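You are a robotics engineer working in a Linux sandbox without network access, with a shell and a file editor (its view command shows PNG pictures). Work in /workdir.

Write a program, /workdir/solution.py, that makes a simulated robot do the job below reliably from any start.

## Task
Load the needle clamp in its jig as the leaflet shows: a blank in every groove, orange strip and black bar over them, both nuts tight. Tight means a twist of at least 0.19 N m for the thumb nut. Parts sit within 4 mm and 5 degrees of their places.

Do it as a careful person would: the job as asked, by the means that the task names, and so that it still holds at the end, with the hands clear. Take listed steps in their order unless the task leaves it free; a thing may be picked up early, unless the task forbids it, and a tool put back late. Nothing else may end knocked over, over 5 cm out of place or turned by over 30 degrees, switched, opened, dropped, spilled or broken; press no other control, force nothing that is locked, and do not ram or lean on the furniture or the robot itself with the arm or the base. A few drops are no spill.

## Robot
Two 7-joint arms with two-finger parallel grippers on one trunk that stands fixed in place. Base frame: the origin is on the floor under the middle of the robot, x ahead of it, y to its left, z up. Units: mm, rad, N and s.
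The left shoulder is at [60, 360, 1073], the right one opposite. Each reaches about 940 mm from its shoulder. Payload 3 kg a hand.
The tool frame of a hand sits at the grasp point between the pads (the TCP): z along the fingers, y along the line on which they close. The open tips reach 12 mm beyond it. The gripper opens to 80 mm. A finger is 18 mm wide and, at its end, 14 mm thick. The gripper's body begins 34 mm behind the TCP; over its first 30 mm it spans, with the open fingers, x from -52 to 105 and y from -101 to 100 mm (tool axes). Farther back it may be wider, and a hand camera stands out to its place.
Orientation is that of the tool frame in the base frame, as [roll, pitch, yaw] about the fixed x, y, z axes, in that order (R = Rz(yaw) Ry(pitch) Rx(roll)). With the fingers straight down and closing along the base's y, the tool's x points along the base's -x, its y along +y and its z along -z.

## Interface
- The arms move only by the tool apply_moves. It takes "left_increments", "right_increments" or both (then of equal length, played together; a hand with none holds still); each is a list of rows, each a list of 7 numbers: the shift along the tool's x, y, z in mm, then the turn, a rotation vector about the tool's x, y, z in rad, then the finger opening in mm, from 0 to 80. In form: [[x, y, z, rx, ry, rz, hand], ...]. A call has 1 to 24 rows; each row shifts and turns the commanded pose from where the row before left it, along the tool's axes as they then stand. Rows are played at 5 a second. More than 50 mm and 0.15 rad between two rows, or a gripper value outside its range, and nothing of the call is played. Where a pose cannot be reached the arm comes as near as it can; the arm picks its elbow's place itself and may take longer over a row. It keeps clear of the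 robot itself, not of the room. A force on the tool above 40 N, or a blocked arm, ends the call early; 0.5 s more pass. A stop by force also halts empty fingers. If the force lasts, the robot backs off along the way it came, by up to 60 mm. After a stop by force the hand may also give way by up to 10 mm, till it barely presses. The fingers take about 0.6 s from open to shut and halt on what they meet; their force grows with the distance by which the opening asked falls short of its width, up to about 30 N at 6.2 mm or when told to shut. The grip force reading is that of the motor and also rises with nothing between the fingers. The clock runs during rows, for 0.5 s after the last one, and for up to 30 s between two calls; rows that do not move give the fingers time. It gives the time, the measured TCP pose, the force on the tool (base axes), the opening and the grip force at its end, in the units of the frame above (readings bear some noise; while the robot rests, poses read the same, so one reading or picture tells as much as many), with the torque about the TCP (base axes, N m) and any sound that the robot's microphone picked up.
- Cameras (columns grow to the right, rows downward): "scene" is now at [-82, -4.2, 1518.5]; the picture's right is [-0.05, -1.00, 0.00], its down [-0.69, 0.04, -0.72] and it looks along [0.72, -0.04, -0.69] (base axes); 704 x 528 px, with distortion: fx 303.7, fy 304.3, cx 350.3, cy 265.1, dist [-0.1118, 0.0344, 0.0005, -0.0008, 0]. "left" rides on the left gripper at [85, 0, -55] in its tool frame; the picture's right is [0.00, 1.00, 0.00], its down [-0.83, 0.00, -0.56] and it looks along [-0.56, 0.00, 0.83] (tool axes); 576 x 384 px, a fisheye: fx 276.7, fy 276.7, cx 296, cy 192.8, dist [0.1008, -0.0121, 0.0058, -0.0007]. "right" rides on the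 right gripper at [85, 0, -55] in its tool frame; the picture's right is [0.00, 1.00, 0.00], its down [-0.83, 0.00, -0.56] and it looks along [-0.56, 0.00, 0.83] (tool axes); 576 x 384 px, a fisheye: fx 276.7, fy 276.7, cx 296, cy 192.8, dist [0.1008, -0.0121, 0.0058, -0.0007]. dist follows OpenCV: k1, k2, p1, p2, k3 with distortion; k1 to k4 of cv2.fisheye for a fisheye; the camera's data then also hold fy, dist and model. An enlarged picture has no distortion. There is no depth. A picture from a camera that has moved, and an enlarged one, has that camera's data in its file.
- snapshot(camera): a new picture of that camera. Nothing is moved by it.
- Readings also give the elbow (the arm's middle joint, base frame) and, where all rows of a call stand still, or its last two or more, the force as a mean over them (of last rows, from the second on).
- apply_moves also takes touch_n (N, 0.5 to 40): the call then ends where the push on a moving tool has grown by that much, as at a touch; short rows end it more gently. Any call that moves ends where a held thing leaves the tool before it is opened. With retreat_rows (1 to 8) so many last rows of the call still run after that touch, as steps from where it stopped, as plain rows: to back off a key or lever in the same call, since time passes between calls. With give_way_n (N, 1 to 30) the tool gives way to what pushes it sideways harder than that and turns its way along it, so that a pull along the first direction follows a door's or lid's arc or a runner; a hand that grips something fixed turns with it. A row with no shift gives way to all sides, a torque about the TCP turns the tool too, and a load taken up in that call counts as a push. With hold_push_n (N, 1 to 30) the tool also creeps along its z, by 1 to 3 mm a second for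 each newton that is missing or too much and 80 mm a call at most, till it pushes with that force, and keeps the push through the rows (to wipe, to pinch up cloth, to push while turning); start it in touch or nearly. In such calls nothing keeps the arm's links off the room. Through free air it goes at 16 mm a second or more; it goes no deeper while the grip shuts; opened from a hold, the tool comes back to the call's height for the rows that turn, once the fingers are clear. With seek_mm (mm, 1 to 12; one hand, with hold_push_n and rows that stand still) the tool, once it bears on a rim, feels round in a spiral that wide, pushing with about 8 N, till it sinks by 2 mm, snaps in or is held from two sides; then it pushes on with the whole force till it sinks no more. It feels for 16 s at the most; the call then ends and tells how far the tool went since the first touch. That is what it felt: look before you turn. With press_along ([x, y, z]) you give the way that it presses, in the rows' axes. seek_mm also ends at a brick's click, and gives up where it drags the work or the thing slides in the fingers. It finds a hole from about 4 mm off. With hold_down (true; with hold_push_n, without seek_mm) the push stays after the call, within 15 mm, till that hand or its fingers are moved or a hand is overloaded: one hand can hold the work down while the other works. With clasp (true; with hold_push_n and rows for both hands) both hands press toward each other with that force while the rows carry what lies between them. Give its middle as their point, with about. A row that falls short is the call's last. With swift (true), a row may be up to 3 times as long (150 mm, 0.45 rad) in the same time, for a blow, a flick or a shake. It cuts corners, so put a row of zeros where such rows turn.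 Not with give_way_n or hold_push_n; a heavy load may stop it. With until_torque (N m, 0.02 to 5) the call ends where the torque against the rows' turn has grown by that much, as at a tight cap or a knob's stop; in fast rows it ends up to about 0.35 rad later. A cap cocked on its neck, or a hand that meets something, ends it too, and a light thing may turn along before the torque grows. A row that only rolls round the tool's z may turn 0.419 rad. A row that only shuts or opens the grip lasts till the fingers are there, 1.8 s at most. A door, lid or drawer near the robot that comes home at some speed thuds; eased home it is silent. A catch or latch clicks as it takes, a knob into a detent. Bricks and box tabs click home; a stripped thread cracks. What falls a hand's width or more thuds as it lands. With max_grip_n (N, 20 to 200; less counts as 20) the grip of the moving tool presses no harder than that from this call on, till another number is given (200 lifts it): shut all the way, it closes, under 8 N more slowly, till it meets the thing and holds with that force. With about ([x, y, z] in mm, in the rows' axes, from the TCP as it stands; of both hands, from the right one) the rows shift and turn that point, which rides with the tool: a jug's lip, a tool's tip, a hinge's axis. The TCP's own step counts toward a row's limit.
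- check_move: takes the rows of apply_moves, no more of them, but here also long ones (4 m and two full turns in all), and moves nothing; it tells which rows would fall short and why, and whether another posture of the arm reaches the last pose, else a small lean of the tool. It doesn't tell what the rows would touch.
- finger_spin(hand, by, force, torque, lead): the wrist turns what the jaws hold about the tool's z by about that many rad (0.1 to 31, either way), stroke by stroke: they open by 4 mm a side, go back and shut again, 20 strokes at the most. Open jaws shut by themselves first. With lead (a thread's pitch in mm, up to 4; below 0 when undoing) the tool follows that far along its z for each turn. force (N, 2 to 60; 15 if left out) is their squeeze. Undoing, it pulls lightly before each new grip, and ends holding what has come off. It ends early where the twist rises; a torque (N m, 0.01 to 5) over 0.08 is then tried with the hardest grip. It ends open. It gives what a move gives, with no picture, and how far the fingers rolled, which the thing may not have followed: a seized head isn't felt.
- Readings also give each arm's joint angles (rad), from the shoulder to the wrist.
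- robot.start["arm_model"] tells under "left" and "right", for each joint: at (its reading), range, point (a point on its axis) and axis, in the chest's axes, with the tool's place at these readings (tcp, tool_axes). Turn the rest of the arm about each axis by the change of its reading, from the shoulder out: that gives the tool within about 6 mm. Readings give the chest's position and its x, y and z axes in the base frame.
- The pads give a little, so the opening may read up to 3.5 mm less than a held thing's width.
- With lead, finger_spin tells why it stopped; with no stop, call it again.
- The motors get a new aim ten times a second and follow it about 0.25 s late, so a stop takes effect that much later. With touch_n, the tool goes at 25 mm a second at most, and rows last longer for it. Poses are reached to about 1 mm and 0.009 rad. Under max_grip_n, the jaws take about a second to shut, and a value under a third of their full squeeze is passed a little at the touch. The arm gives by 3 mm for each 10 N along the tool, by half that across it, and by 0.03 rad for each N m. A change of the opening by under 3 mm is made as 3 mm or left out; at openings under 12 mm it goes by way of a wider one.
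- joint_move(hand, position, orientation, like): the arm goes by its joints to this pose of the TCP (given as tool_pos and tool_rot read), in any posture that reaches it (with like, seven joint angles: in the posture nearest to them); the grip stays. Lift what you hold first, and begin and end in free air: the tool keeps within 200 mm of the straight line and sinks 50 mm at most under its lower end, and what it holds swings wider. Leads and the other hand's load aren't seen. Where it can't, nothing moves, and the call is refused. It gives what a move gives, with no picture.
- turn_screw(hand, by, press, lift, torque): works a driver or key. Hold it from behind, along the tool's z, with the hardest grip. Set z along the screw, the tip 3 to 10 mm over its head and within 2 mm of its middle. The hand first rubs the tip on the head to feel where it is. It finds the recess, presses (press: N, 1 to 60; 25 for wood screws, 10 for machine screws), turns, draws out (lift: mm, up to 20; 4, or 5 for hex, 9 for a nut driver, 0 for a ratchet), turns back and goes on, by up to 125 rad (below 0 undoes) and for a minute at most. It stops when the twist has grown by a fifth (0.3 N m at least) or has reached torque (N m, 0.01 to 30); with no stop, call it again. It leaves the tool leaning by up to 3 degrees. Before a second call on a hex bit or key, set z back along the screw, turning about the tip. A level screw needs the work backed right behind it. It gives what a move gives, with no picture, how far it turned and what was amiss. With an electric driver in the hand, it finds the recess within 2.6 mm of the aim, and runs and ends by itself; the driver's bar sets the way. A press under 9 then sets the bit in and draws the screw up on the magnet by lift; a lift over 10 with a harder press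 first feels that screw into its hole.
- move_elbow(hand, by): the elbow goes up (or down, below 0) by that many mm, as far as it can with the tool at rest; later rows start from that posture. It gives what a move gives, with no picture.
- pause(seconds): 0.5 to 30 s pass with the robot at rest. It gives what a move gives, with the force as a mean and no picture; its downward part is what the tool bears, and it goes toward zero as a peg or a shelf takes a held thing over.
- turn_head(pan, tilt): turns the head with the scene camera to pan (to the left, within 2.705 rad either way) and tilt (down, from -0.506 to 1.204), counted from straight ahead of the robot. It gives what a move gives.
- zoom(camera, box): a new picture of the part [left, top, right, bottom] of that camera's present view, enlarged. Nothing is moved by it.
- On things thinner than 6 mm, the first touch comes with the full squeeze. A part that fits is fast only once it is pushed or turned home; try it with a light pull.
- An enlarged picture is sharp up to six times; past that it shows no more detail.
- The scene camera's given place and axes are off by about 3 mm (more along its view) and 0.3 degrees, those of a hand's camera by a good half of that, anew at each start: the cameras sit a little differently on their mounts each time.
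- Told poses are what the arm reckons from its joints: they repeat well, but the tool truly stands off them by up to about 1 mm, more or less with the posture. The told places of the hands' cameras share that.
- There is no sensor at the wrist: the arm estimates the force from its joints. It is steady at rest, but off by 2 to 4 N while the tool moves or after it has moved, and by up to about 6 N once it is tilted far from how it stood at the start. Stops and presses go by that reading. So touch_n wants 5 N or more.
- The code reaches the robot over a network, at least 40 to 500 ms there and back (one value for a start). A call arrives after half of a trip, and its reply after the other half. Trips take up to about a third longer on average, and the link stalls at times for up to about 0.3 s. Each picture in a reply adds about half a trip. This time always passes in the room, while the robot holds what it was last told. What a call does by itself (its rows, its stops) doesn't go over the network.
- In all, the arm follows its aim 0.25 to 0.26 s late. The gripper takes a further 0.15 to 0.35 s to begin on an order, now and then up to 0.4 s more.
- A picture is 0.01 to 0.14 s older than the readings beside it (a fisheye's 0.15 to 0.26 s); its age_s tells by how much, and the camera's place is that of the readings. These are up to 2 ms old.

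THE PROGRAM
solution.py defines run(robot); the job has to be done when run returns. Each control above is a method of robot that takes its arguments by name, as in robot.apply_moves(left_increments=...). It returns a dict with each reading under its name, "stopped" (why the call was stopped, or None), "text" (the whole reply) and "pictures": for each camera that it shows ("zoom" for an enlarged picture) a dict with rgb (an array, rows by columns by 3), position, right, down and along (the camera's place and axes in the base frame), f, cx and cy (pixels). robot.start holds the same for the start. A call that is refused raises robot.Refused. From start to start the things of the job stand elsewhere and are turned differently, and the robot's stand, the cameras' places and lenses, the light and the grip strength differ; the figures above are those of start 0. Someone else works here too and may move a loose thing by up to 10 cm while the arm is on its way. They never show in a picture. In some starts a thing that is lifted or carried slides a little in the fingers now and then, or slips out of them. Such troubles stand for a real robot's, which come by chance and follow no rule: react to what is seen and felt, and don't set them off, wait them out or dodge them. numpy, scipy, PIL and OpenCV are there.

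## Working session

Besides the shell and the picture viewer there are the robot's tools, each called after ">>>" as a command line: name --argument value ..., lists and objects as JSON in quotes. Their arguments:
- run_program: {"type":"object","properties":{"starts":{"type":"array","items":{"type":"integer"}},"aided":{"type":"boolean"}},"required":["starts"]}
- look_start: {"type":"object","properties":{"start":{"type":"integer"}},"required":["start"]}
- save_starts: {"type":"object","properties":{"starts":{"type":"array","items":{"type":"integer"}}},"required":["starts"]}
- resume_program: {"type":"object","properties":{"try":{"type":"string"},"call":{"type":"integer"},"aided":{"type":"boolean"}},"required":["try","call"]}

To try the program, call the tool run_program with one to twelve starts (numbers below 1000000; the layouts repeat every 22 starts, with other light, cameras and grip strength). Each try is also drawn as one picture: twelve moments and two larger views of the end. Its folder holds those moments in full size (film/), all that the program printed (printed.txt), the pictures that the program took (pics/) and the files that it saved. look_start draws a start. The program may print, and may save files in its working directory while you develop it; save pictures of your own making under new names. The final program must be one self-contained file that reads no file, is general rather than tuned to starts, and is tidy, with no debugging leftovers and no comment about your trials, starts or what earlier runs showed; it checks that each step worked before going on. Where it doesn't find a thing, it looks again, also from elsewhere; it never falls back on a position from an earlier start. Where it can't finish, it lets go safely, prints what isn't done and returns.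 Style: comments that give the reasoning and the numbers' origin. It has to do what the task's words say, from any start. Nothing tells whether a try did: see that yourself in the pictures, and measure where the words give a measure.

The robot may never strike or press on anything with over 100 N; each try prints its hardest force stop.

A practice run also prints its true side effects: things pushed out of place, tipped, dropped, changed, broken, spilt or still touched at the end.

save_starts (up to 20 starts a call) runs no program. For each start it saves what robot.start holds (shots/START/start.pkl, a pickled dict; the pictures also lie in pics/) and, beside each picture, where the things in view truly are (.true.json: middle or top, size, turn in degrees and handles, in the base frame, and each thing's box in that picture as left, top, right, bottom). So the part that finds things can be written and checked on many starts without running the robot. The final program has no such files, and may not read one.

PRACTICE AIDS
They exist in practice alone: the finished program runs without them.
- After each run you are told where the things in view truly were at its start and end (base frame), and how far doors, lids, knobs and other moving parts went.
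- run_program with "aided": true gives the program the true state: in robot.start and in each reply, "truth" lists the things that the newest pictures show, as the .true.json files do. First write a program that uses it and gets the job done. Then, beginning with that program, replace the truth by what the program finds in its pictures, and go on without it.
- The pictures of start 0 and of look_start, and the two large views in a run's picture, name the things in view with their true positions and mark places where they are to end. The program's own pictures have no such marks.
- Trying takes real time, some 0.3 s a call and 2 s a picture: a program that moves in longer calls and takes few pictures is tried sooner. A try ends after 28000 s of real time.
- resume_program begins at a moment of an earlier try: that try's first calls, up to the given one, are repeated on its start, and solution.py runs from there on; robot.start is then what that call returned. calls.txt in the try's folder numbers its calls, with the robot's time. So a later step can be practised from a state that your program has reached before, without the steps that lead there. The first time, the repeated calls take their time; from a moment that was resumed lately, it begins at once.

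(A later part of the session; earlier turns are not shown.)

>>> resume_program --try "016_start1" --call 246 --aided true

```text
start 1: the program ran to its end; ended at 1054 s after 15 calls; force stops 0; side effects: none; picture: runs/018_start1/film.png
truly, at the start (base frame, mm): grooved clamp jaw middle [623.0, -386.0, 761.0], turned -93.0 degrees; needle blank middle [672.0, 339.0, 762.0], turned -64.0 degrees; needle blank middle [681.0, 323.0, 762.0], turned -64.0 degrees; needle blank middle [690.0, 307.0, 762.0], turned -64.0 degrees; needle blank middle [696.0, 290.0, 762.0], turned -64.0 degrees; needle blank middle [705.0, 275.0, 762.0], turned -64.0 degrees; needle blank middle [714.0, 259.0, 762.0], turned -64.0 degrees; needle blank middle [720.0, 242.0, 762.0], turned -64.0 degrees; needle blank middle [729.0, 226.0, 762.0], turned -64.0 degrees; needle blank middle [738.0, 211.0, 762.0], turned -64.0 degrees; needle blank middle [744.0, 194.0, 762.0], turned -64.0 degrees; pressure strip middle [718.0, -319.0, 763.0], turned -85.0 degrees; clamp bar middle [778.0, -314.0, 765.0], turned -85.0 degrees; thumb nut middle [851.0, -274.0, 746.0], turned -97.0 degrees; thumb nut middle [907.0, -269.0, 746.0], turned -80.0 degrees; strip rest middle [748.0, -317.0, 750.0], turned -85.0 degrees
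truly, at the end (base frame, mm): grooved clamp jaw middle [816.0, -50.0, 771.0], turned -90.0 degrees; needle blank middle [776.0, -131.0, 764.0], turned -90.0 degrees; needle blank middle [776.0, -113.0, 764.0], turned -90.0 degrees; needle blank middle [776.0, -95.0, 764.0], turned -90.0 degrees; needle blank middle [777.0, -77.0, 764.0], turned -90.0 degrees; needle blank middle [777.0, -59.0, 764.0], turned -90.0 degrees; needle blank middle [776.0, -41.0, 764.0], turned -90.0 degrees; needle blank middle [776.0, -23.0, 764.0], turned -90.0 degrees; needle blank middle [776.0, -5.0, 764.0], turned -91.0 degrees; needle blank middle [776.0, 13.0, 764.0], turned -90.0 degrees; needle blank middle [776.0, 31.0, 764.0], turned -90.0 degrees; pressure strip middle [807.0, -50.0, 768.0], turned -90.0 degrees; clamp bar middle [806.0, -50.0, 776.0], turned -90.0 degrees; thumb nut middle [807.0, -160.0, 787.0], turned -121.0 degrees; thumb nut middle [807.0, 60.0, 787.0], turned -106.0 degrees; blank pallet middle [709.0, 267.0, 752.0], turned -64.0 degrees
  nut [{'centre': [807.0, 60.0, 787.0], 'yaw': -103.0, 'tilt': 0, 'foot_top_z': [781.0, 794.0]}]
0.3 927.2 [806.9, 60.0, 797.8] ['fingers rolled: 3.002', 'strokes: 3']
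  nut [{'centre': [807.0, 60.0, 787.0], 'yaw': -103.0, 'tilt': 0, 'foot_top_z': [781.0, 794.0]}]
0.3 955.2 [807.3, 60.4, 798.6] ['fingers rolled: 3.002', 'strokes: 4']
  nut [{'centre': [807.0, 60.0, 787.0], 'yaw': -104.0, 'tilt': 0, 'foot_top_z': [781.0, 794.0]}]
0.4 981.7 [807.1, 60.6, 799.1] ['fingers rolled: 3.002', 'strokes: 3']
  nut [{'centre': [807.0, 60.0, 787.0], 'yaw': -104.0, 'tilt': 0, 'foot_top_z': [781.0, 794.0]}]
0.5 1017.5 [807.0, 60.2, 800.8] ['fingers rolled: 3.002', 'strokes: 4']
  nut [{'centre': [807.0, 60.0, 787.0], 'yaw': -105.0, 'tilt': 0, 'foot_top_z': [781.0, 794.0]}]
0.7 1036.5 [807.1, 60.6, 800.7] ['fingers rolled: 3.002', 'strokes: 3']
  nut [{'centre': [807.0, 60.0, 787.0], 'yaw': -106.0, 'tilt': 0, 'foot_top_z': [781.0, 794.0]}]
1.0 1053.8 [807.9, 59.9, 800.8] ['fingers rolled: 3.002', 'strokes: 2']
  nut [{'centre': [807.0, 60.0, 787.0], 'yaw': -106.0, 'tilt': 0, 'foot_top_z': [781.0, 794.0]}]
```

```bash
cd /workdir && ls -la . src dev && wc -l src/*.py && cat src/10_geometry.py src/20_vision.py
```

```text
.:
total 100
drwxr-xr-x  8 agent agent  4096 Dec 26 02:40 .
drwxr-xr-x 22 root  root   4096 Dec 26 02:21 ..
drwxr-xr-x  2 agent agent  4096 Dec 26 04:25 dev
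-rw-r--r--  1 agent agent   899 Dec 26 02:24 ov.py
drwxr-xr-x  2 agent agent  4096 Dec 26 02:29 pics
drwxr-xr-x 33 agent agent  4096 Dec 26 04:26 runs
drwxr-xr-x 14 agent agent  4096 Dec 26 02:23 shots
-rw-r--r--  1 agent agent 64059 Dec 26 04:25 solution.py
drwxr-xr-x  2 agent agent  4096 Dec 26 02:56 src
drwxr-xr-x  3 agent agent  4096 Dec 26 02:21 start0

dev:
total 72
drwxr-xr-x 2 agent agent 4096 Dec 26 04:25 .
drwxr-xr-x 8 agent agent 4096 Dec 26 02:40 ..
-rw-r--r-- 1 agent agent  565 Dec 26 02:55 build.py
-rw-r--r-- 1 agent agent 2545 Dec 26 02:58 dv.py
-rw-r--r-- 1 agent agent  835 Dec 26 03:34 ik.py
-rw-r--r-- 1 agent agent 2038 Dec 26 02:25 lib0.py
-rwxr-xr-x 1 agent agent  250 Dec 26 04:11 log.sh
-rw-r--r-- 1 agent agent  428 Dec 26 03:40 m_bl.py
-rw-r--r-- 1 agent agent  179 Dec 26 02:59 m_flats.py
-rw-r--r-- 1 agent agent  495 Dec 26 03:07 m_nut.py
-rw-r--r-- 1 agent agent  567 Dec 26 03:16 m_nut2.py
-rw-r--r-- 1 agent agent  694 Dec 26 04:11 m_scan.py
-rw-r--r-- 1 agent agent  214 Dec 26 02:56 m_survey.py
-rw-r--r-- 1 agent agent  667 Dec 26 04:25 m_tq.py
-rw-r--r-- 1 agent agent  811 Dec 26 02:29 meas.py
-rw-r--r-- 1 agent agent  458 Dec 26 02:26 mont.py
-rw-r--r-- 1 agent agent 4231 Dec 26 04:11 tail.py

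src:
total 76
drwxr-xr-x 2 agent agent  4096 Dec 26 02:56 .
drwxr-xr-x 8 agent agent  4096 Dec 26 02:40 ..
-rw-r--r-- 1 agent agent  2690 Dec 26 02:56 10_geometry.py
-rw-r--r-- 1 agent agent  9494 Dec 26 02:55 20_vision.py
-rw-r--r-- 1 agent agent  7225 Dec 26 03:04 30_parts.py
-rw-r--r-- 1 agent agent  4029 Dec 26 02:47 40_spot.py
-rw-r--r-- 1 agent agent  6784 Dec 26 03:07 50_arm.py
-rw-r--r-- 1 agent agent 11511 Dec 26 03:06 60_bench.py
-rw-r--r-- 1 agent agent 17425 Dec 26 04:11 70_job.py
  106 src/10_geometry.py
  204 src/20_vision.py
  148 src/30_parts.py
   88 src/40_spot.py
  144 src/50_arm.py
  235 src/60_bench.py
  369 src/70_job.py
 1294 total
import copy
import functools
import itertools

import cv2
import numpy as np
from scipy.spatial import ConvexHull
from scipy.spatial.transform import Rotation

# ---------------------------------------------------------------------------
# Geometry. A pose is a 4 x 4 matrix; lengths are mm, angles rad.
# ---------------------------------------------------------------------------

X, Y, Z = np.eye(3)
DEG = np.pi / 180
inv = np.linalg.inv
norm = np.linalg.norm


def unit(v):
    return v / np.maximum(norm(v, axis=-1, keepdims=True), 1e-9)


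def pose(place=(0, 0, 0), turn=(0, 0, 0)):
    """The pose with this place and this rotation vector."""
    T = np.eye(4)
    T[:3, :3] = Rotation.from_rotvec(np.asarray(turn, float)).as_matrix()
    T[:3, 3] = place
    return T


def shift(x=0.0, y=0.0, z=0.0):
    return pose((x, y, z))


def turn(axis, angle):
    return pose(turn=np.asarray(axis) * angle)


def apply(T, points):
    return np.asarray(points, float) @ T[:3, :3].T + T[:3, 3]


def rotvec(T):
    return Rotation.from_matrix(T[:3, :3]).as_rotvec()


def placed(T, place):
    """T's orientation at another place."""
    T = T.copy()
    T[:3, 3] = place
    return T


def heading(T):
    return np.arctan2(T[1, 0], T[0, 0])


def tilt(T):
    return np.arccos(np.clip(T[2, 2], -1, 1))


def flat(place, yaw=0.0):
    """The pose of a thing that lies level."""
    return pose(place, Z * yaw)


def wrap(angle, period=2 * np.pi):
    return (angle + period / 2) % period - period / 2


def span(limit, step):
    """Steps from -limit to limit, zero among them."""
    n = int(round(limit / step))
    return np.arange(-n, n + 1) * step


def box(xs, ys, zs):
    return np.array(list(itertools.product(xs, ys, zs)), float)


def drum(x, y, radius, zs):
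    """The corners of an upright, twelve-sided cylinder."""
    return np.array([(x + radius * np.cos(a), y + radius * np.sin(a), z)
                     for a in np.arange(12) * np.pi / 6 for z in zs])


def planes(corners):
    """The faces of a convex solid, as rows (outward normal, offset)."""
    return np.unique(np.round(ConvexHull(corners).equations, 6), axis=0)


def hidden(eye, points, solids, margin):
    """Which points lie behind one of the solids, each grown by the margin."""
    rays = points - eye
    out = np.zeros(len(points), bool)
    for faces in solids:
        gap = faces[:, :3] @ eye + faces[:, 3] - margin
        rate = rays @ faces[:, :3].T
        at = -gap / np.where(np.abs(rate) < 1e-9, 1e-9, rate)
        enter = np.where(rate <= -1e-9, at, 0).max(1)
        leave = np.where(rate > -1e-9, at, 1).min(1)
        out |= np.maximum(enter, 0) < np.minimum(leave, 1)
    return out


# ---------------------------------------------------------------------------
# Pictures, and fitting a part's edges to them.
# ---------------------------------------------------------------------------

class View:
    """A picture with its camera. `fix` is the correction of the camera's told pose."""

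    def __init__(self, picture, fix=np.eye(4)):
        self.rgb = np.asarray(picture["rgb"], np.float32)
        self.smooth = cv2.GaussianBlur(self.rgb, (0, 0), 0.8)
        axes = np.stack([picture[k] for k in ("right", "down", "along")], 1)
        self.T = pose(picture["position"], Rotation.from_matrix(axes).as_rotvec()) @ fix
        self.focal = np.array([picture["f"], picture.get("fy", picture["f"])])
        self.centre = np.array([picture["cx"], picture["cy"]])
        self.lens, self.dist = picture.get("model"), picture.get("dist")
        self.size = np.array(self.rgb.shape[1::-1])
        self.screens = []  # (pose, solids) of whatever may stand in the way
        self.hand = None  # the pose of the hand that took it

    @property
    def eye(self):
        return self.T[:3, 3]

    def project(self, points):
        c = (np.asarray(points, float) - self.eye) @ self.T[:3, :3]
        k = self.dist
        if self.lens == "fisheye":
            a = np.arctan2(norm(c[..., :2], axis=-1), c[..., 2])[..., None]
            a = np.minimum(a, 1.6)
            xy = unit(c[..., :2]) * a * np.polyval([k[3], k[2], k[1], k[0], 1], a * a)
        else:
            xy = c[..., :2] / np.maximum(c[..., 2:], 1e-3)
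            if self.lens:
                r2 = np.minimum((xy ** 2).sum(-1, keepdims=True), 4)
                p = np.array([k[3], k[2]])
                xy = xy * (np.polyval([k[4], k[1], k[0], 1], r2) + 2 * (xy @ p)[..., None]) + p * r2
        return self.centre + self.focal * xy

    def inside(self, pixels, border=3):
        return ((pixels > border) & (pixels < self.size - 1 - border)).all(-1)

    def shows(self, points):
        """Which points are in the picture and not behind a screen."""
        ok = self.inside(self.project(points))
        for T, solids in self.screens:
            back = inv(T)
            ok[ok] = ~hidden(apply(back, self.eye), apply(back, points[ok]), solids, 0.7)
        return ok

    def sample(self, pixels):
        """The colours at a two-dimensional array of pixels."""
        return cv2.remap(self.smooth, pixels.astype(np.float32), None, cv2.INTER_LINEAR,
                         borderMode=cv2.BORDER_REPLICATE)


def dotted(lines, step):
    """Points every `step` along polylines, with their directions."""
    points, along = [np.zeros((0, 3))], [np.zeros((0, 3))]
    for line in lines:
        line = np.asarray(line, float)
        for a, b in zip(line, line[1:]):
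            n = max(1, int(round(norm(b - a) / step)))
            points.append(a + np.outer((np.arange(n) + 0.5) / n, b - a))
            along.append(np.tile(unit(b - a), (n, 1)))
    return np.vstack(points), np.vstack(along)


def ring(x, y, z, radius, n=24):
    # A fitted point is the middle of a chord, so the corners lie a little outside.
    a, radius = np.linspace(0, 2 * np.pi, n + 1), radius / np.cos(np.pi / n)
    return np.stack([x + radius * np.cos(a), y + radius * np.sin(a), np.full(n + 1, z)], 1)


def frame(xs, ys, z):
    return [(xs[i], ys[j], z) for i, j in ((0, 0), (1, 0), (1, 1), (0, 1), (0, 0))]


class Shape:
    """A part: the edges that show in pictures, and convex solids that hide them.

    `rods` (end, end, radius) are cylinders, whose outline depends on the eye.
    """

    def __init__(self, lines, solids, rods=(), step=2.0):
        self.points, self.along = dotted(lines, step)
        self.rods, self.step = rods, step
        self.corners = list(solids)
        self.solids = [planes(s) for s in solids]

    def joined(self, other, T):
        """This shape with the other one fixed to it at T."""
        both = Shape([], self.corners + [apply(T, c) for c in other.corners],
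                     list(self.rods) + [(*apply(T, [a, b]), r) for a, b, r in other.rods], self.step)
        both.points = np.vstack([self.points, apply(T, other.points)])
        both.along = np.vstack([self.along, other.along @ T[:3, :3].T])
        return both

    def edges(self, eye):
        outline = []
        for a, b, radius in self.rods:
            a, b = np.array(a, float), np.array(b, float)
            axis = unit(b - a)
            to_eye = eye - a - axis * ((eye - a) @ axis)
            near = min(radius / max(norm(to_eye), 1e-6), 1.0)
            for side in (-1, 1):
                off = near * unit(to_eye) + side * np.sqrt(1 - near ** 2) * np.cross(axis, unit(to_eye))
                outline.append([a + radius * off, b + radius * off])
        points, along = dotted(outline, self.step)
        points, along = np.vstack([self.points, points]), np.vstack([self.along, along])
        # The solids are shrunk, so that an edge is not hidden by its own faces.
        seen = ~hidden(eye, points, self.solids, -0.15)
        return points[seen], along[seen]


def profiles(view, shape, T, reach):
    """The contrast across each visible edge point, out to `reach` mm either side.

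    Gives the contrast by pixel of offset, the pixels a mm at each point, and
    how each point's offset changes with a small move in the part's own axes.
    """
    points, along = shape.edges(apply(inv(T), view.eye))
    seen = view.shows(apply(T, points))
    points, along = points[seen], along[seen]
    if not len(points):
        return None
    here = apply(T, points)
    pixels = view.project(here)
    tangent = unit(view.project(apply(T, points + 0.1 * along)) - pixels)
    normal = tangent[:, ::-1] * (1, -1)
    rate = np.stack([10 * ((view.project(here + 0.1 * axis) - pixels) * normal).sum(1)
                     for axis in T[:3, :3].T], 1)
    scale = norm(rate, axis=1)
    offsets = span(np.clip(reach * scale.max(), 3, 150) + 2, 1)
    grid = pixels[:, None] + offsets[:, None] * normal[:, None]
    colour = sum(view.sample(grid + k * tangent[:, None]) for k in (-3, -1.5, 0, 1.5, 3)) / 5
    # Contrast counts against the local brightness: the black bar on the dark jig matters too.
    contrast = norm(np.gradient(colour, axis=1), axis=2) / np.sqrt(colour.mean(2) + 15)
    return contrast * view.inside(grid, 1), scale, np.hstack([rate, np.cross(points, rate)])


FAINT = 0.3  # contrast that grain alone stays under


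def search(views, shape, T, moves, blur):
    """The pose, out of T and these small moves (rows of six), that puts most edges on contrast."""
    reach = norm(moves[:, :3], axis=1).max() + norm(moves[:, 3:], axis=1).max() * 125
    score = np.zeros(len(moves))
    for view in views:
        found = profiles(view, shape, T, reach)
        if found is None:
            continue
        contrast, scale, jacobian = (a[::1 + len(a) // 500] for a in found)
        width = max(blur * np.median(scale), 1.0)
        merit = cv2.dilate(contrast / (contrast + 3 * FAINT), np.ones((1, 2 * int(width) + 1)))
        merit = cv2.GaussianBlur(merit, (2 * int(2 * width) + 1, 1), width)
        last = merit.shape[1] - 1
        for row, slope in zip(merit, jacobian):
            score += row[np.clip(np.rint(moves @ slope + last / 2), 0, last).astype(int)]
    best = moves[np.argmax(score)]
    return T @ pose(best[:3], best[3:])


def grid_moves(**axes):
    """All combinations of steps along x, y, z and about them (rx, ry, rz); each is (limit, step)."""
    spans = [span(*axes[name]) if name in axes else [0.0] for name in ("x", "y", "z", "rx", "ry", "rz")]
    return np.array(list(itertools.product(*spans)))


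def fit(views, shape, T, spread, reach=1.5):
    """Fit the shape's edges to the views, starting from T.

    `spread` is how far each of the six coordinates is expected to be off (0 holds it).
    Gives the pose and the share of the visible edge points that found their edge.
    """
    spread = np.maximum(spread, 1e-6)
    moved, share = np.zeros(6), 0.0
    for width in (reach, reach, 0.6 * reach, 0.6, 0.4, 0.3, 0.3):
        rows, gaps, weights = [], [], []
        for view in views:
            found = profiles(view, shape, T, 2 * width)
            if found is None:
                continue
            contrast, scale, jacobian = found
            left, mid, right = contrast[:, :-2], contrast[:, 1:-1], contrast[:, 2:]
            offset = np.arange(mid.shape[1]) - mid.shape[1] // 2 \
                + 0.5 * (right - left) / np.maximum(2 * mid - left - right, 1e-6)
            slack = np.maximum(width * scale, 1.2)[:, None]
            merit = np.where((mid > left) & (mid >= right) & (mid > FAINT),
                             mid / (mid + 3 * FAINT) / (1 + (offset / slack) ** 2) ** 2, 0)
            pick = np.arange(len(mid)), merit.argmax(1)
            rows.append(jacobian)
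            gaps.append(np.where(merit[pick] > 0, offset[pick] / slack[:, 0], 9))
            weights.append(np.stack([merit[pick], slack[:, 0]], 1))
        if not rows:
            return T, 0.0
        rows, gaps, (merit, slack) = np.vstack(rows), np.concatenate(gaps), np.vstack(weights).T
        rows = rows / slack[:, None]
        step = np.linalg.solve((rows.T * merit) @ rows + np.diag(spread ** -2.0),
                               (rows.T * merit) @ gaps - moved / spread ** 2)
        T, moved = T @ pose(step[:3], step[3:]), moved + step
        share = (np.abs(gaps) < 1).sum() / max(len(gaps), 30)
    return T, share
```

```bash
cd /workdir && cat src/30_parts.py src/40_spot.py
```

```text
# ---------------------------------------------------------------------------
# The parts, as measured in close-up pictures. Each has its origin in the middle
# of its underside, x across the clamp (away from the comb), y along it, z up.
# ---------------------------------------------------------------------------

SIDES = (-1, 1)
PITCH = 18.0
GROOVES = PITCH * (np.arange(10) - 4.5)
STUDS = np.array([[-9.0, -110.0], [-9.0, 110.0]])
STUD_TOP = 42.0
PLATE = 10.0  # thickness of the jig's plate
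BLANK_RADIUS = 1.6
BLANK_SEAT = np.array([-40.7, 0.0, 12.0 + BLANK_RADIUS])  # midway between the two end stops
STRIP_SEAT = 15.2  # height of the blanks' tops in the jaw
STRIP_THICK, BAR_THICK = 6.0, 10.0
NUT_RADIUS, NUT_HEIGHT = 12.9, 13.0
CARRIER = 20.0  # the pallet and the rest hold their parts this high over the table


def teeth(xs, flank, crest):
    """Edges and solids of a row of V notches, whose floors lie 12 mm high."""
    lines, solids = [], []
    for y, s in itertools.product(GROOVES, SIDES):
        foot, top = y + s * flank, y + s * crest
        lines += [[(x, top, 20) for x in xs], [(x, foot, 12) for x in xs]]
        lines += [[(x, foot, 12), (x, top, 20)] for x in xs]
    for y in np.append(GROOVES - PITCH / 2, 90):
        wide, narrow = (np.clip([y - PITCH / 2 + d, y + PITCH / 2 - d], -90, 90) for d in (flank, crest))
        solids.append(np.vstack([box(xs, wide, [12]), box(xs, narrow, [20])]))
    return lines, solids


def jig_shape():
    """The origin is the middle of the pocket's floor."""
    lines, solids = teeth((-101.9, -88.7), 1.35, 7.2)
    lines += [frame((-108.8, -104.75), (-90, 90), 20), frame((-119.3, 44.3), (-149.7, 149.7), 0),
              [(-108.8, -90, 0), (-108.8, 90, 0)]]
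    solids += [box((-108.8, -104.75), (-90, 90), (0, 20)), box((-104.8, -88.7), (-90, 90), (0, 12)),
               box((-119.5, 44.5), (-150, 150), (-PLATE, 0))]
    for s in SIDES:
        for xs, ys in (((-36.2, -28.6), (97.6, 122)), ((28.6, 36.2), (97.6, 122)), ((-26.3, 26.3), (127.5, 137.2))):
            lines.append(frame(xs, s * np.array(ys), 8))
            solids.append(box(xs, s * np.array(ys), (0, 8)))
    return Shape(lines, solids)


def jaw_shape():
    lines, solids = teeth((8.6, 21.4), 1.15, 7.4)
    lines += [frame((-26, 26), (-125, 125), 0), frame((23.4, 26), (-90, 90), 20)]
    solids += [box((-26, 26), (-125, 125), (0, 12)), box((23.4, 26), (-90, 90), (12, 20))]
    for y, s in itertools.product(GROOVES, SIDES):
        lines += [[(-26, y + s * half, z), (6, y + s * half, z)] for half, z in ((1.15, 12), (3.4, 15))]
    for y in np.append(GROOVES - PITCH / 2, 90):
        solids.append(box((-26, 6), np.clip([y - 5.6, y + 5.6], -90, 90), (12, 15)))
    rods = []
    for s, (x, y) in zip(SIDES, STUDS):
        lines += [[(-26, s * 90, 12), (-26, s * 125, 12), (26, s * 125, 12), (26, s * 90, 12)],
                  frame((-24, 6), (s * 94.2, s * 125), 15), [(23.4, s * 90, 12), (23.4, s * 90, 20)],
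                  [(26, s * 90, 12), (26, s * 90, 20)]]
        solids += [box((-24, 6), (s * 94.2, s * 125), (12, 15)), drum(x, y, 2.9, (15, STUD_TOP - 1))]
        rods.append(((x, y, 16), (x, y, STUD_TOP - 1), 2.9))
        lines.append(ring(x, y, STUD_TOP, 2.05, 8))
    return Shape(lines, solids, rods)


def plank_shape(thick):
    """The strip or the bar: a flat with a 7.5 mm hole for each stud."""
    # Their edges are bevelled, so the outlines lie a little inside the full size.
    lines = [frame((-13.85, 13.85), (-121.85, 121.85), z) for z in (0.15, thick - 0.15)]
    lines += [ring(0, y, thick, 3.75) for y in STUDS[:, 1]]
    lines += [[(x, y, 0), (x, y, thick)] for x in (-13.85, 13.85) for y in (-121.85, 121.85)]
    return Shape(lines, [box((-13.85, 13.85), (-121.85, 121.85), (0.15, thick - 0.15))], step=1.5)


def nut_shape():
    """A knurled wheel on a short boss."""
    lines = [ring(0, 0, NUT_HEIGHT - 0.5, NUT_RADIUS - 0.2, 48), ring(0, 0, 3.2, NUT_RADIUS - 0.1, 48),
             ring(0, 0, NUT_HEIGHT, 3.3)]
    rods = [((0, 0, 3.5), (0, 0, NUT_HEIGHT - 1), NUT_RADIUS)]
    return Shape(lines, [drum(0, 0, NUT_RADIUS - 0.2, (3.2, NUT_HEIGHT - 0.5))], rods, step=1.0)


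def blank_shape():
    """The origin is its centre; it lies along x."""
    r = BLANK_RADIUS
    a = np.linspace(0, 2 * np.pi, 13)
    ends = [np.stack([np.full(13, 59.8 * s), r * np.cos(a), r * np.sin(a)], 1) for s in SIDES]
    return Shape(ends, [np.vstack(ends)], [((-59, 0, 0), (59, 0, 0), r)], step=1.5)


def pallet_shape():
    lines, solids = [frame((-65.8, 65.8), (-99.8, 99.8), 6)], [box((-66, 66), (-100, 100), (0, 6))]
    for s in SIDES:
        xs = (38 * s, 46 * s)
        solids.append(box(xs, (-90, 90), (6, CARRIER)))
        for y in np.append(GROOVES - PITCH / 2, 90):
            ys = np.clip([y - 5.2, y + 5.2], -90, 90)
            lines.append(frame(xs, ys, 24))
            solids.append(box(xs, ys, (CARRIER, 24)))
    return Shape(lines, solids)


def rest_shape():
    rails = [((-55, 55), (70 * s, 80 * s)) for s in SIDES]
    return Shape([frame((-60, 60), (-90, 90), 6)] + [frame(*rail, CARRIER) for rail in rails],
                 [box((-60, 60), (-90, 90), (0, 6))] + [box(*rail, (6, CARRIER)) for rail in rails])


JIG, JAW, NUT, BLANK = jig_shape(), jaw_shape(), nut_shape(), blank_shape()
STRIP, BAR = plank_shape(STRIP_THICK), plank_shape(BAR_THICK)
PALLET, REST = pallet_shape(), rest_shape()


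# ---------------------------------------------------------------------------
# The hand, in its tool frame, as measured in pictures of it.
# ---------------------------------------------------------------------------

TIP = 12.0
CAMERA = np.array([85.0, 0.0, -55.0])


def pad_shape(opening):
    """The outlines of the two black pads, as the hand's own camera sees them."""
    outlines = ([(6.4, 0.3, 11.55), (6.4, 9, 11.55)],
                [(-8.4, 8, -5.35), (-8.4, 0, -5.35), (-8.7, 0, 1.1)],
                [(-8.85, 0, 5.75), (-8.6, 0, 8.8), (-6.75, 0, 11.05), (-2.2, 0, 12.15)],
                [(2.25, 0, 12.15), (6.4, 0, 11.55)],
                [(8.7, 9.4, -5.35), (8.7, 9.3, 7)],
                [(8.1, 8.2, -5.4), (-8.5, 8.2, -5.4)])
    return Shape([(np.array(line) + Y * opening / 2) * (1, s, 1) for s in SIDES for line in outlines], [], step=0.8)


def hand_corners(opening):
    """The hand as convex solids: the fingers first, then the rest."""
    solids = []
    for s in SIDES:
        def across(*ys):
            return s * (opening / 2 + np.array(ys))
        solids.append(box((-9, 9), across(0, 14.5), (-5.5, TIP)))
        solids.append(np.vstack([box((-9, 9), across(8, 15), [-5.5]), box((-10.5, 10.5), across(18, 26), [-24])]))
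        solids.append(box((-10.5, 10.5), across(10, 26), (-34, -24)))
    body = np.vstack([box((-17, 17), (-93, 93), [-34]), box((-21, 21), (-101, 101), [-42]),
                      box((-32, 32), (-104, 104), [-110])])
    camera = np.array([(x, y, z) for x, z in ((89, -47), (108, -68), (92, -84), (70, -60)) for y in (-14, 14)])
    stalk = np.array([(x, y, z) for x, z in ((80, -66), (80, -80), (25, -88), (25, -102)) for y in (-7, 7)])
    return solids + [body, box((-52, -26), (-17, 17), (-83, -42)), drum(0, 0, 46, (-100, -230)), camera, stalk]


# ---------------------------------------------------------------------------
# Spotting parts by colour, in a picture laid flat onto the table.
# ---------------------------------------------------------------------------

AREA = np.array([[440.0, -660.0], [1000.0, 660.0]])  # the corners of what the arms reach


def table_grid(z, step):
    xs, ys = (np.arange(low, high, step) for low, high in AREA.T)
    return np.stack(np.meshgrid(xs, ys, [z], indexing="ij"), -1)[:, :, 0]


def colour_mask(view, colour, table):
    """Which pixels have this colour, judged against the grey of the table top."""
    pixels = view.project(table_grid(table, 10))
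    seen = view.sample(pixels)[view.inside(pixels)]
    if len(seen) < 20:
        return np.zeros(view.rgb.shape[:2], np.float32)
    grey = seen[np.ptp(seen, axis=1) <= 0.35 * seen.max(1)]
    grey = grey if len(grey) >= 20 else seen
    white = np.median(grey[grey.sum(1) >= np.median(grey.sum(1))], axis=0)
    r, g, b = np.moveaxis(view.smooth / np.maximum(white, 1), 2, 0)
    warm = (r - b > 0.4 * r) & (r > 0.12)
    yellow = (g - b) / np.maximum(r - b, 1e-3)  # 0 for red, 1 for yellow
    blue = (b - r > 0.35 * b) & (b > g) & (b > 0.15)
    brightest = np.maximum(np.maximum(r, g), b)
    return {"red": warm & (yellow < 0.17),
            "orange": warm & (yellow > 0.2) & (yellow < 0.54),
            "brass": warm & (yellow > 0.54) & (yellow < 1.0),
            "blue": blue,
            "dark": (brightest < 0.6) & ~blue & ~warm,
            "black": (brightest < 0.27) & ~blue & ~warm}[colour].astype(np.float32)


# For each shape: its colour, the height at which that shows, the patch that has
# it (x from, x to, half the length), and a patch inside it that hasn't.
LOOKS = {
    JIG: ("dark", 0, (-119.5, 44.5, 150), (-109, -85, 90)),
    JAW: ("red", 18, (22, 27, 90), None),
    STRIP: ("orange", 4, (-15, 15, 122), None),
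    BAR: ("black", 6, (-15, 15, 122), None),
    NUT: ("brass", 8, (-11, 11, 11), None),
    PALLET: ("blue", 6, (-66, 66, 100), None),
    REST: ("blue", 6, (-60, 60, 90), None),
}


def spot(views, shape, z, table, count=4):
    """Rough poses at height z where the shape's colour patch shows, as (score, pose), best first."""
    colour, height, patch, gap = LOOKS[shape]
    step = 2.0
    grid = table_grid(z + height, step / 2)
    mask = np.zeros(grid.shape[:2], np.float32)
    for view in views:
        pixels = view.project(grid)
        laid = cv2.remap(colour_mask(view, colour, table), pixels.astype(np.float32), None, cv2.INTER_LINEAR)
        mask = np.maximum(mask, laid * view.inside(pixels))
    mask = cv2.resize(mask, None, fx=0.5, fy=0.5, interpolation=cv2.INTER_AREA)

    reach = span(np.hypot(max(-patch[0], patch[1]), patch[2]) + 12, step)
    u, v = np.meshgrid(reach, reach, indexing="ij")
    half_turn = patch[0] == -patch[1]
    yaws = [0.0] if shape is NUT else np.arange(-90, 90 if half_turn else 270, 2 if shape is JAW else 4) * DEG
    best, best_yaw = np.full(mask.shape, -1, np.float32), np.zeros(mask.shape)
    for yaw in yaws:
        x, y = u * np.cos(yaw) + v * np.sin(yaw), v * np.cos(yaw) - u * np.sin(yaw)

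        def within(low, high, half, grow=0):
            return (x >= low - grow) & (x <= high + grow) & (np.abs(y) <= half + grow)

        core, rim = within(*patch), within(*patch, 12) & ~within(*patch, 5)
        kernel = core / core.sum() - rim / rim.sum()
        if gap:
            kernel -= 0.2 * within(*gap) / within(*gap).sum()
        score = cv2.filter2D(mask, -1, kernel.astype(np.float32), borderType=cv2.BORDER_CONSTANT)
        best_yaw[score > best] = yaw
        best = np.maximum(best, score)

    found = []
    for _ in range(count):
        i, j = np.unravel_index(np.argmax(best), best.shape)
        if best[i, j] < 0.2:
            break
        found.append((float(best[i, j]), flat((*(AREA[0] + step * np.array([i, j]) + 0.5), z), best_yaw[i, j])))
        cv2.circle(best, (int(j), int(i)), int(max(patch[2], 20) / step), -1, -1)
    return found
```

```bash
cd /workdir && cat src/50_arm.py
```

```text
# ---------------------------------------------------------------------------
# The arms.
# ---------------------------------------------------------------------------

DOWN = turn(Y, np.pi)
MOUNT = placed(turn(Y, -34.2 * DEG) @ turn(Z, np.pi / 2), CAMERA)  # the camera, as the robot tells it
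TOUCH = 7.0  # N: clear of the 2 to 4 N by which the force reading drifts


class Stuck(Exception):
    """The job can't go on; the text says why."""


def pointing(place, yaw, lean=(0.0, 0.0)):
    """A hand's pose: fingers down, turned by yaw, the tips then leaning toward `lean` by its length.

    At yaw 0 the camera is on the robot's side and the fingers close along y.
    """
    return pose(place, (lean[1], -lean[0], 0)) @ turn(Z, yaw) @ DOWN


def raised(T, by):
    return shift(z=by) @ T


class Arm:
    def __init__(self, robot, side):
        self.robot, self.side, self.reply = robot, side, robot.start
        self.sign = 1 if side == "left" else -1
        self.shoulder = np.add(robot.start["chest position"], robot.start["arm_model"][side]["point"][0])
        self.opening = 80.0
        self.lens = robot.start["pictures"][side]
        # Readings and pictures disagree on the hand's place by a steady mm or so; the pictures count.
        self.offset = (View(self.lens).T @ inv(MOUNT))[:3, 3] - self.reply[side + "_tool_pos"]
        self.aim = self.pose  # the commanded pose, as far as it is known
        self.fix = np.eye(4)

    @property
    def pose(self):
        angles = Rotation.from_euler("xyz", self.reply[self.side + "_tool_rot"])
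        return pose(self.reply[self.side + "_tool_pos"] + self.offset, angles.as_rotvec())

    @property
    def width(self):
        return self.reply[self.side + "_grip_width"]

    def posture(self, T):
        """The pose's yaw, as the last joint has to get there, its lean, and how far it is within reach (mm).

        From the arm's model: the wrist lies 207 mm behind the TCP and 88 mm aside, toward the
        shoulder, and can be 719 mm from that. The last joint goes 164 degrees either way from
        a middle that lies 45 degrees off the arm's plane.
        """
        lean = unit(T[:2, 2]) * np.arccos(np.clip(-T[2, 2], -1, 1))
        upright = inv(pose(turn=(lean[1], -lean[0], 0)))
        x, y, z = apply(upright, T[:3, 3] - 207 * T[:3, 2] - self.shoulder)
        middle = np.arctan2(y, x) - self.sign * 45 * DEG
        roll = wrap(heading(upright @ T @ DOWN) - middle)
        spare = min(719 - np.hypot(np.hypot(x, y) - 88, z), 50 * (160 * DEG - abs(roll)))
        return middle + roll, lean, spare

    def reaches(self, T):
        # 4 mm are kept in hand for the corrections made by eye.
        return self.posture(T)[2] > 4

    def path(self, start, goal, step):
        """Poses a row apart; the hand turns the way round that its last joint allows."""
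        (yaw0, lean0, _), (yaw1, lean1, _) = self.posture(start), self.posture(goal)
        way = goal[:3, 3] - start[:3, 3]
        n = int(max(norm(way) / step, (abs(yaw1 - yaw0) + norm(lean1 - lean0)) / 0.14)) + 1
        return [pointing(start[:3, 3] + t * way, yaw0 + t * (yaw1 - yaw0), lean0 + t * (lean1 - lean0))
                for t in np.arange(1, n + 1) / n]

    def play(self, poses, **options):
        """Play one row for each pose. False if the hand was stopped or fell short."""
        steps = [inv(a) @ b for a, b in zip([self.aim] + poses, poses)]
        rows = [[*map(float, (*d[:3, 3], *rotvec(d), self.opening))] for d in steps]
        self.reply = self.robot.apply_moves(**{self.side + "_increments": rows}, **options)
        # Friction leaves the hand half a mm off its aim, now this way, now that; so the
        # reading corrects the aim only by degrees, unless the rows were cut short.
        off = inv(poses[-1]) @ self.pose
        arrived = not self.reply["stopped"] and norm(off[:3, 3]) < 5 and norm(rotvec(off)) < 0.05
        self.aim = poses[-1] @ pose(off[:3, 3] / 4, rotvec(off) / 4) if arrived else self.pose
        return arrived

    def move(self, *goals, step=45.0, **options):
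        """Go through these poses. False if the hand was stopped or fell short."""
        poses = [self.aim]
        for goal in goals:
            # A still row at each corner, which the arm would cut otherwise.
            poses += self.path(poses[-1], goal, step) + [goal]
        return all(self.play(poses[i:i + 24], **options) for i in range(1, len(poses), 24))

    def feel(self, goal, force=TOUCH):
        """Go there slowly, and stop at a touch."""
        return self.move(goal, step=3.0, touch_n=force)

    def rise(self, by, step=45.0):
        return self.move(raised(self.aim, by), step=step)

    def correct(self, goal):
        """Shift the aim by what the hand is off this pose."""
        return self.move(goal @ inv(self.pose) @ self.aim)

    def grip(self, opening):
        self.opening = opening
        self.play([self.aim])

    def view(self, picture):
        view = View(picture, self.fix)
        view.hand = view.T @ inv(MOUNT @ self.fix)
        view.screens.append((view.hand, [planes(c) for c in hand_corners(self.width)[:8]]))
        return view

    def look(self, points=None):
        """A picture from the hand's camera, enlarged around the points if some are given."""
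        if points is not None:
            whole = View(self.lens)
            whole.T = self.pose @ MOUNT @ self.fix
            pixels = whole.project(points)
            # Enlarging shows more up to six times, which is a box of 96 px.
            half = np.clip(np.ptp(pixels, axis=0).max() / 2 + 8, 48, whole.size.min() / 2)
            middle = np.clip((pixels.min(0) + pixels.max(0)) / 2, half, whole.size - half)
            if half < 150:
                corners = [int(c) for c in (*(middle - half), *(middle + half))]
                return self.view(self.robot.zoom(camera=self.side, box=corners)["pictures"]["zoom"])
        return self.view(self.robot.snapshot(camera=self.side)["pictures"][self.side])

    def calibrate(self):
        """Find how the camera really sits on the hand, from where the pads show in its picture."""
        picture = self.lens
        for opening in (60, 40, 80):
            view, pads = View(picture), pad_shape(self.width)
            told = view.T @ inv(MOUNT)
            seen = search([view], pads, told, grid_moves(x=(6, 0.5), y=(5, 0.5), z=(6, 0.5)), 0.3)
            seen, share = fit([view], pads, seen, [3, 3, 3, 0.003, 0.003, 0.003], 0.8)
            if share > 0.8:
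                self.fix = inv(MOUNT) @ inv(seen) @ view.T
                return
            self.grip(opening)
            picture = self.robot.snapshot(camera=self.side)["pictures"][self.side]
        raise Stuck(f"the {self.side} camera doesn't show the fingers")
```

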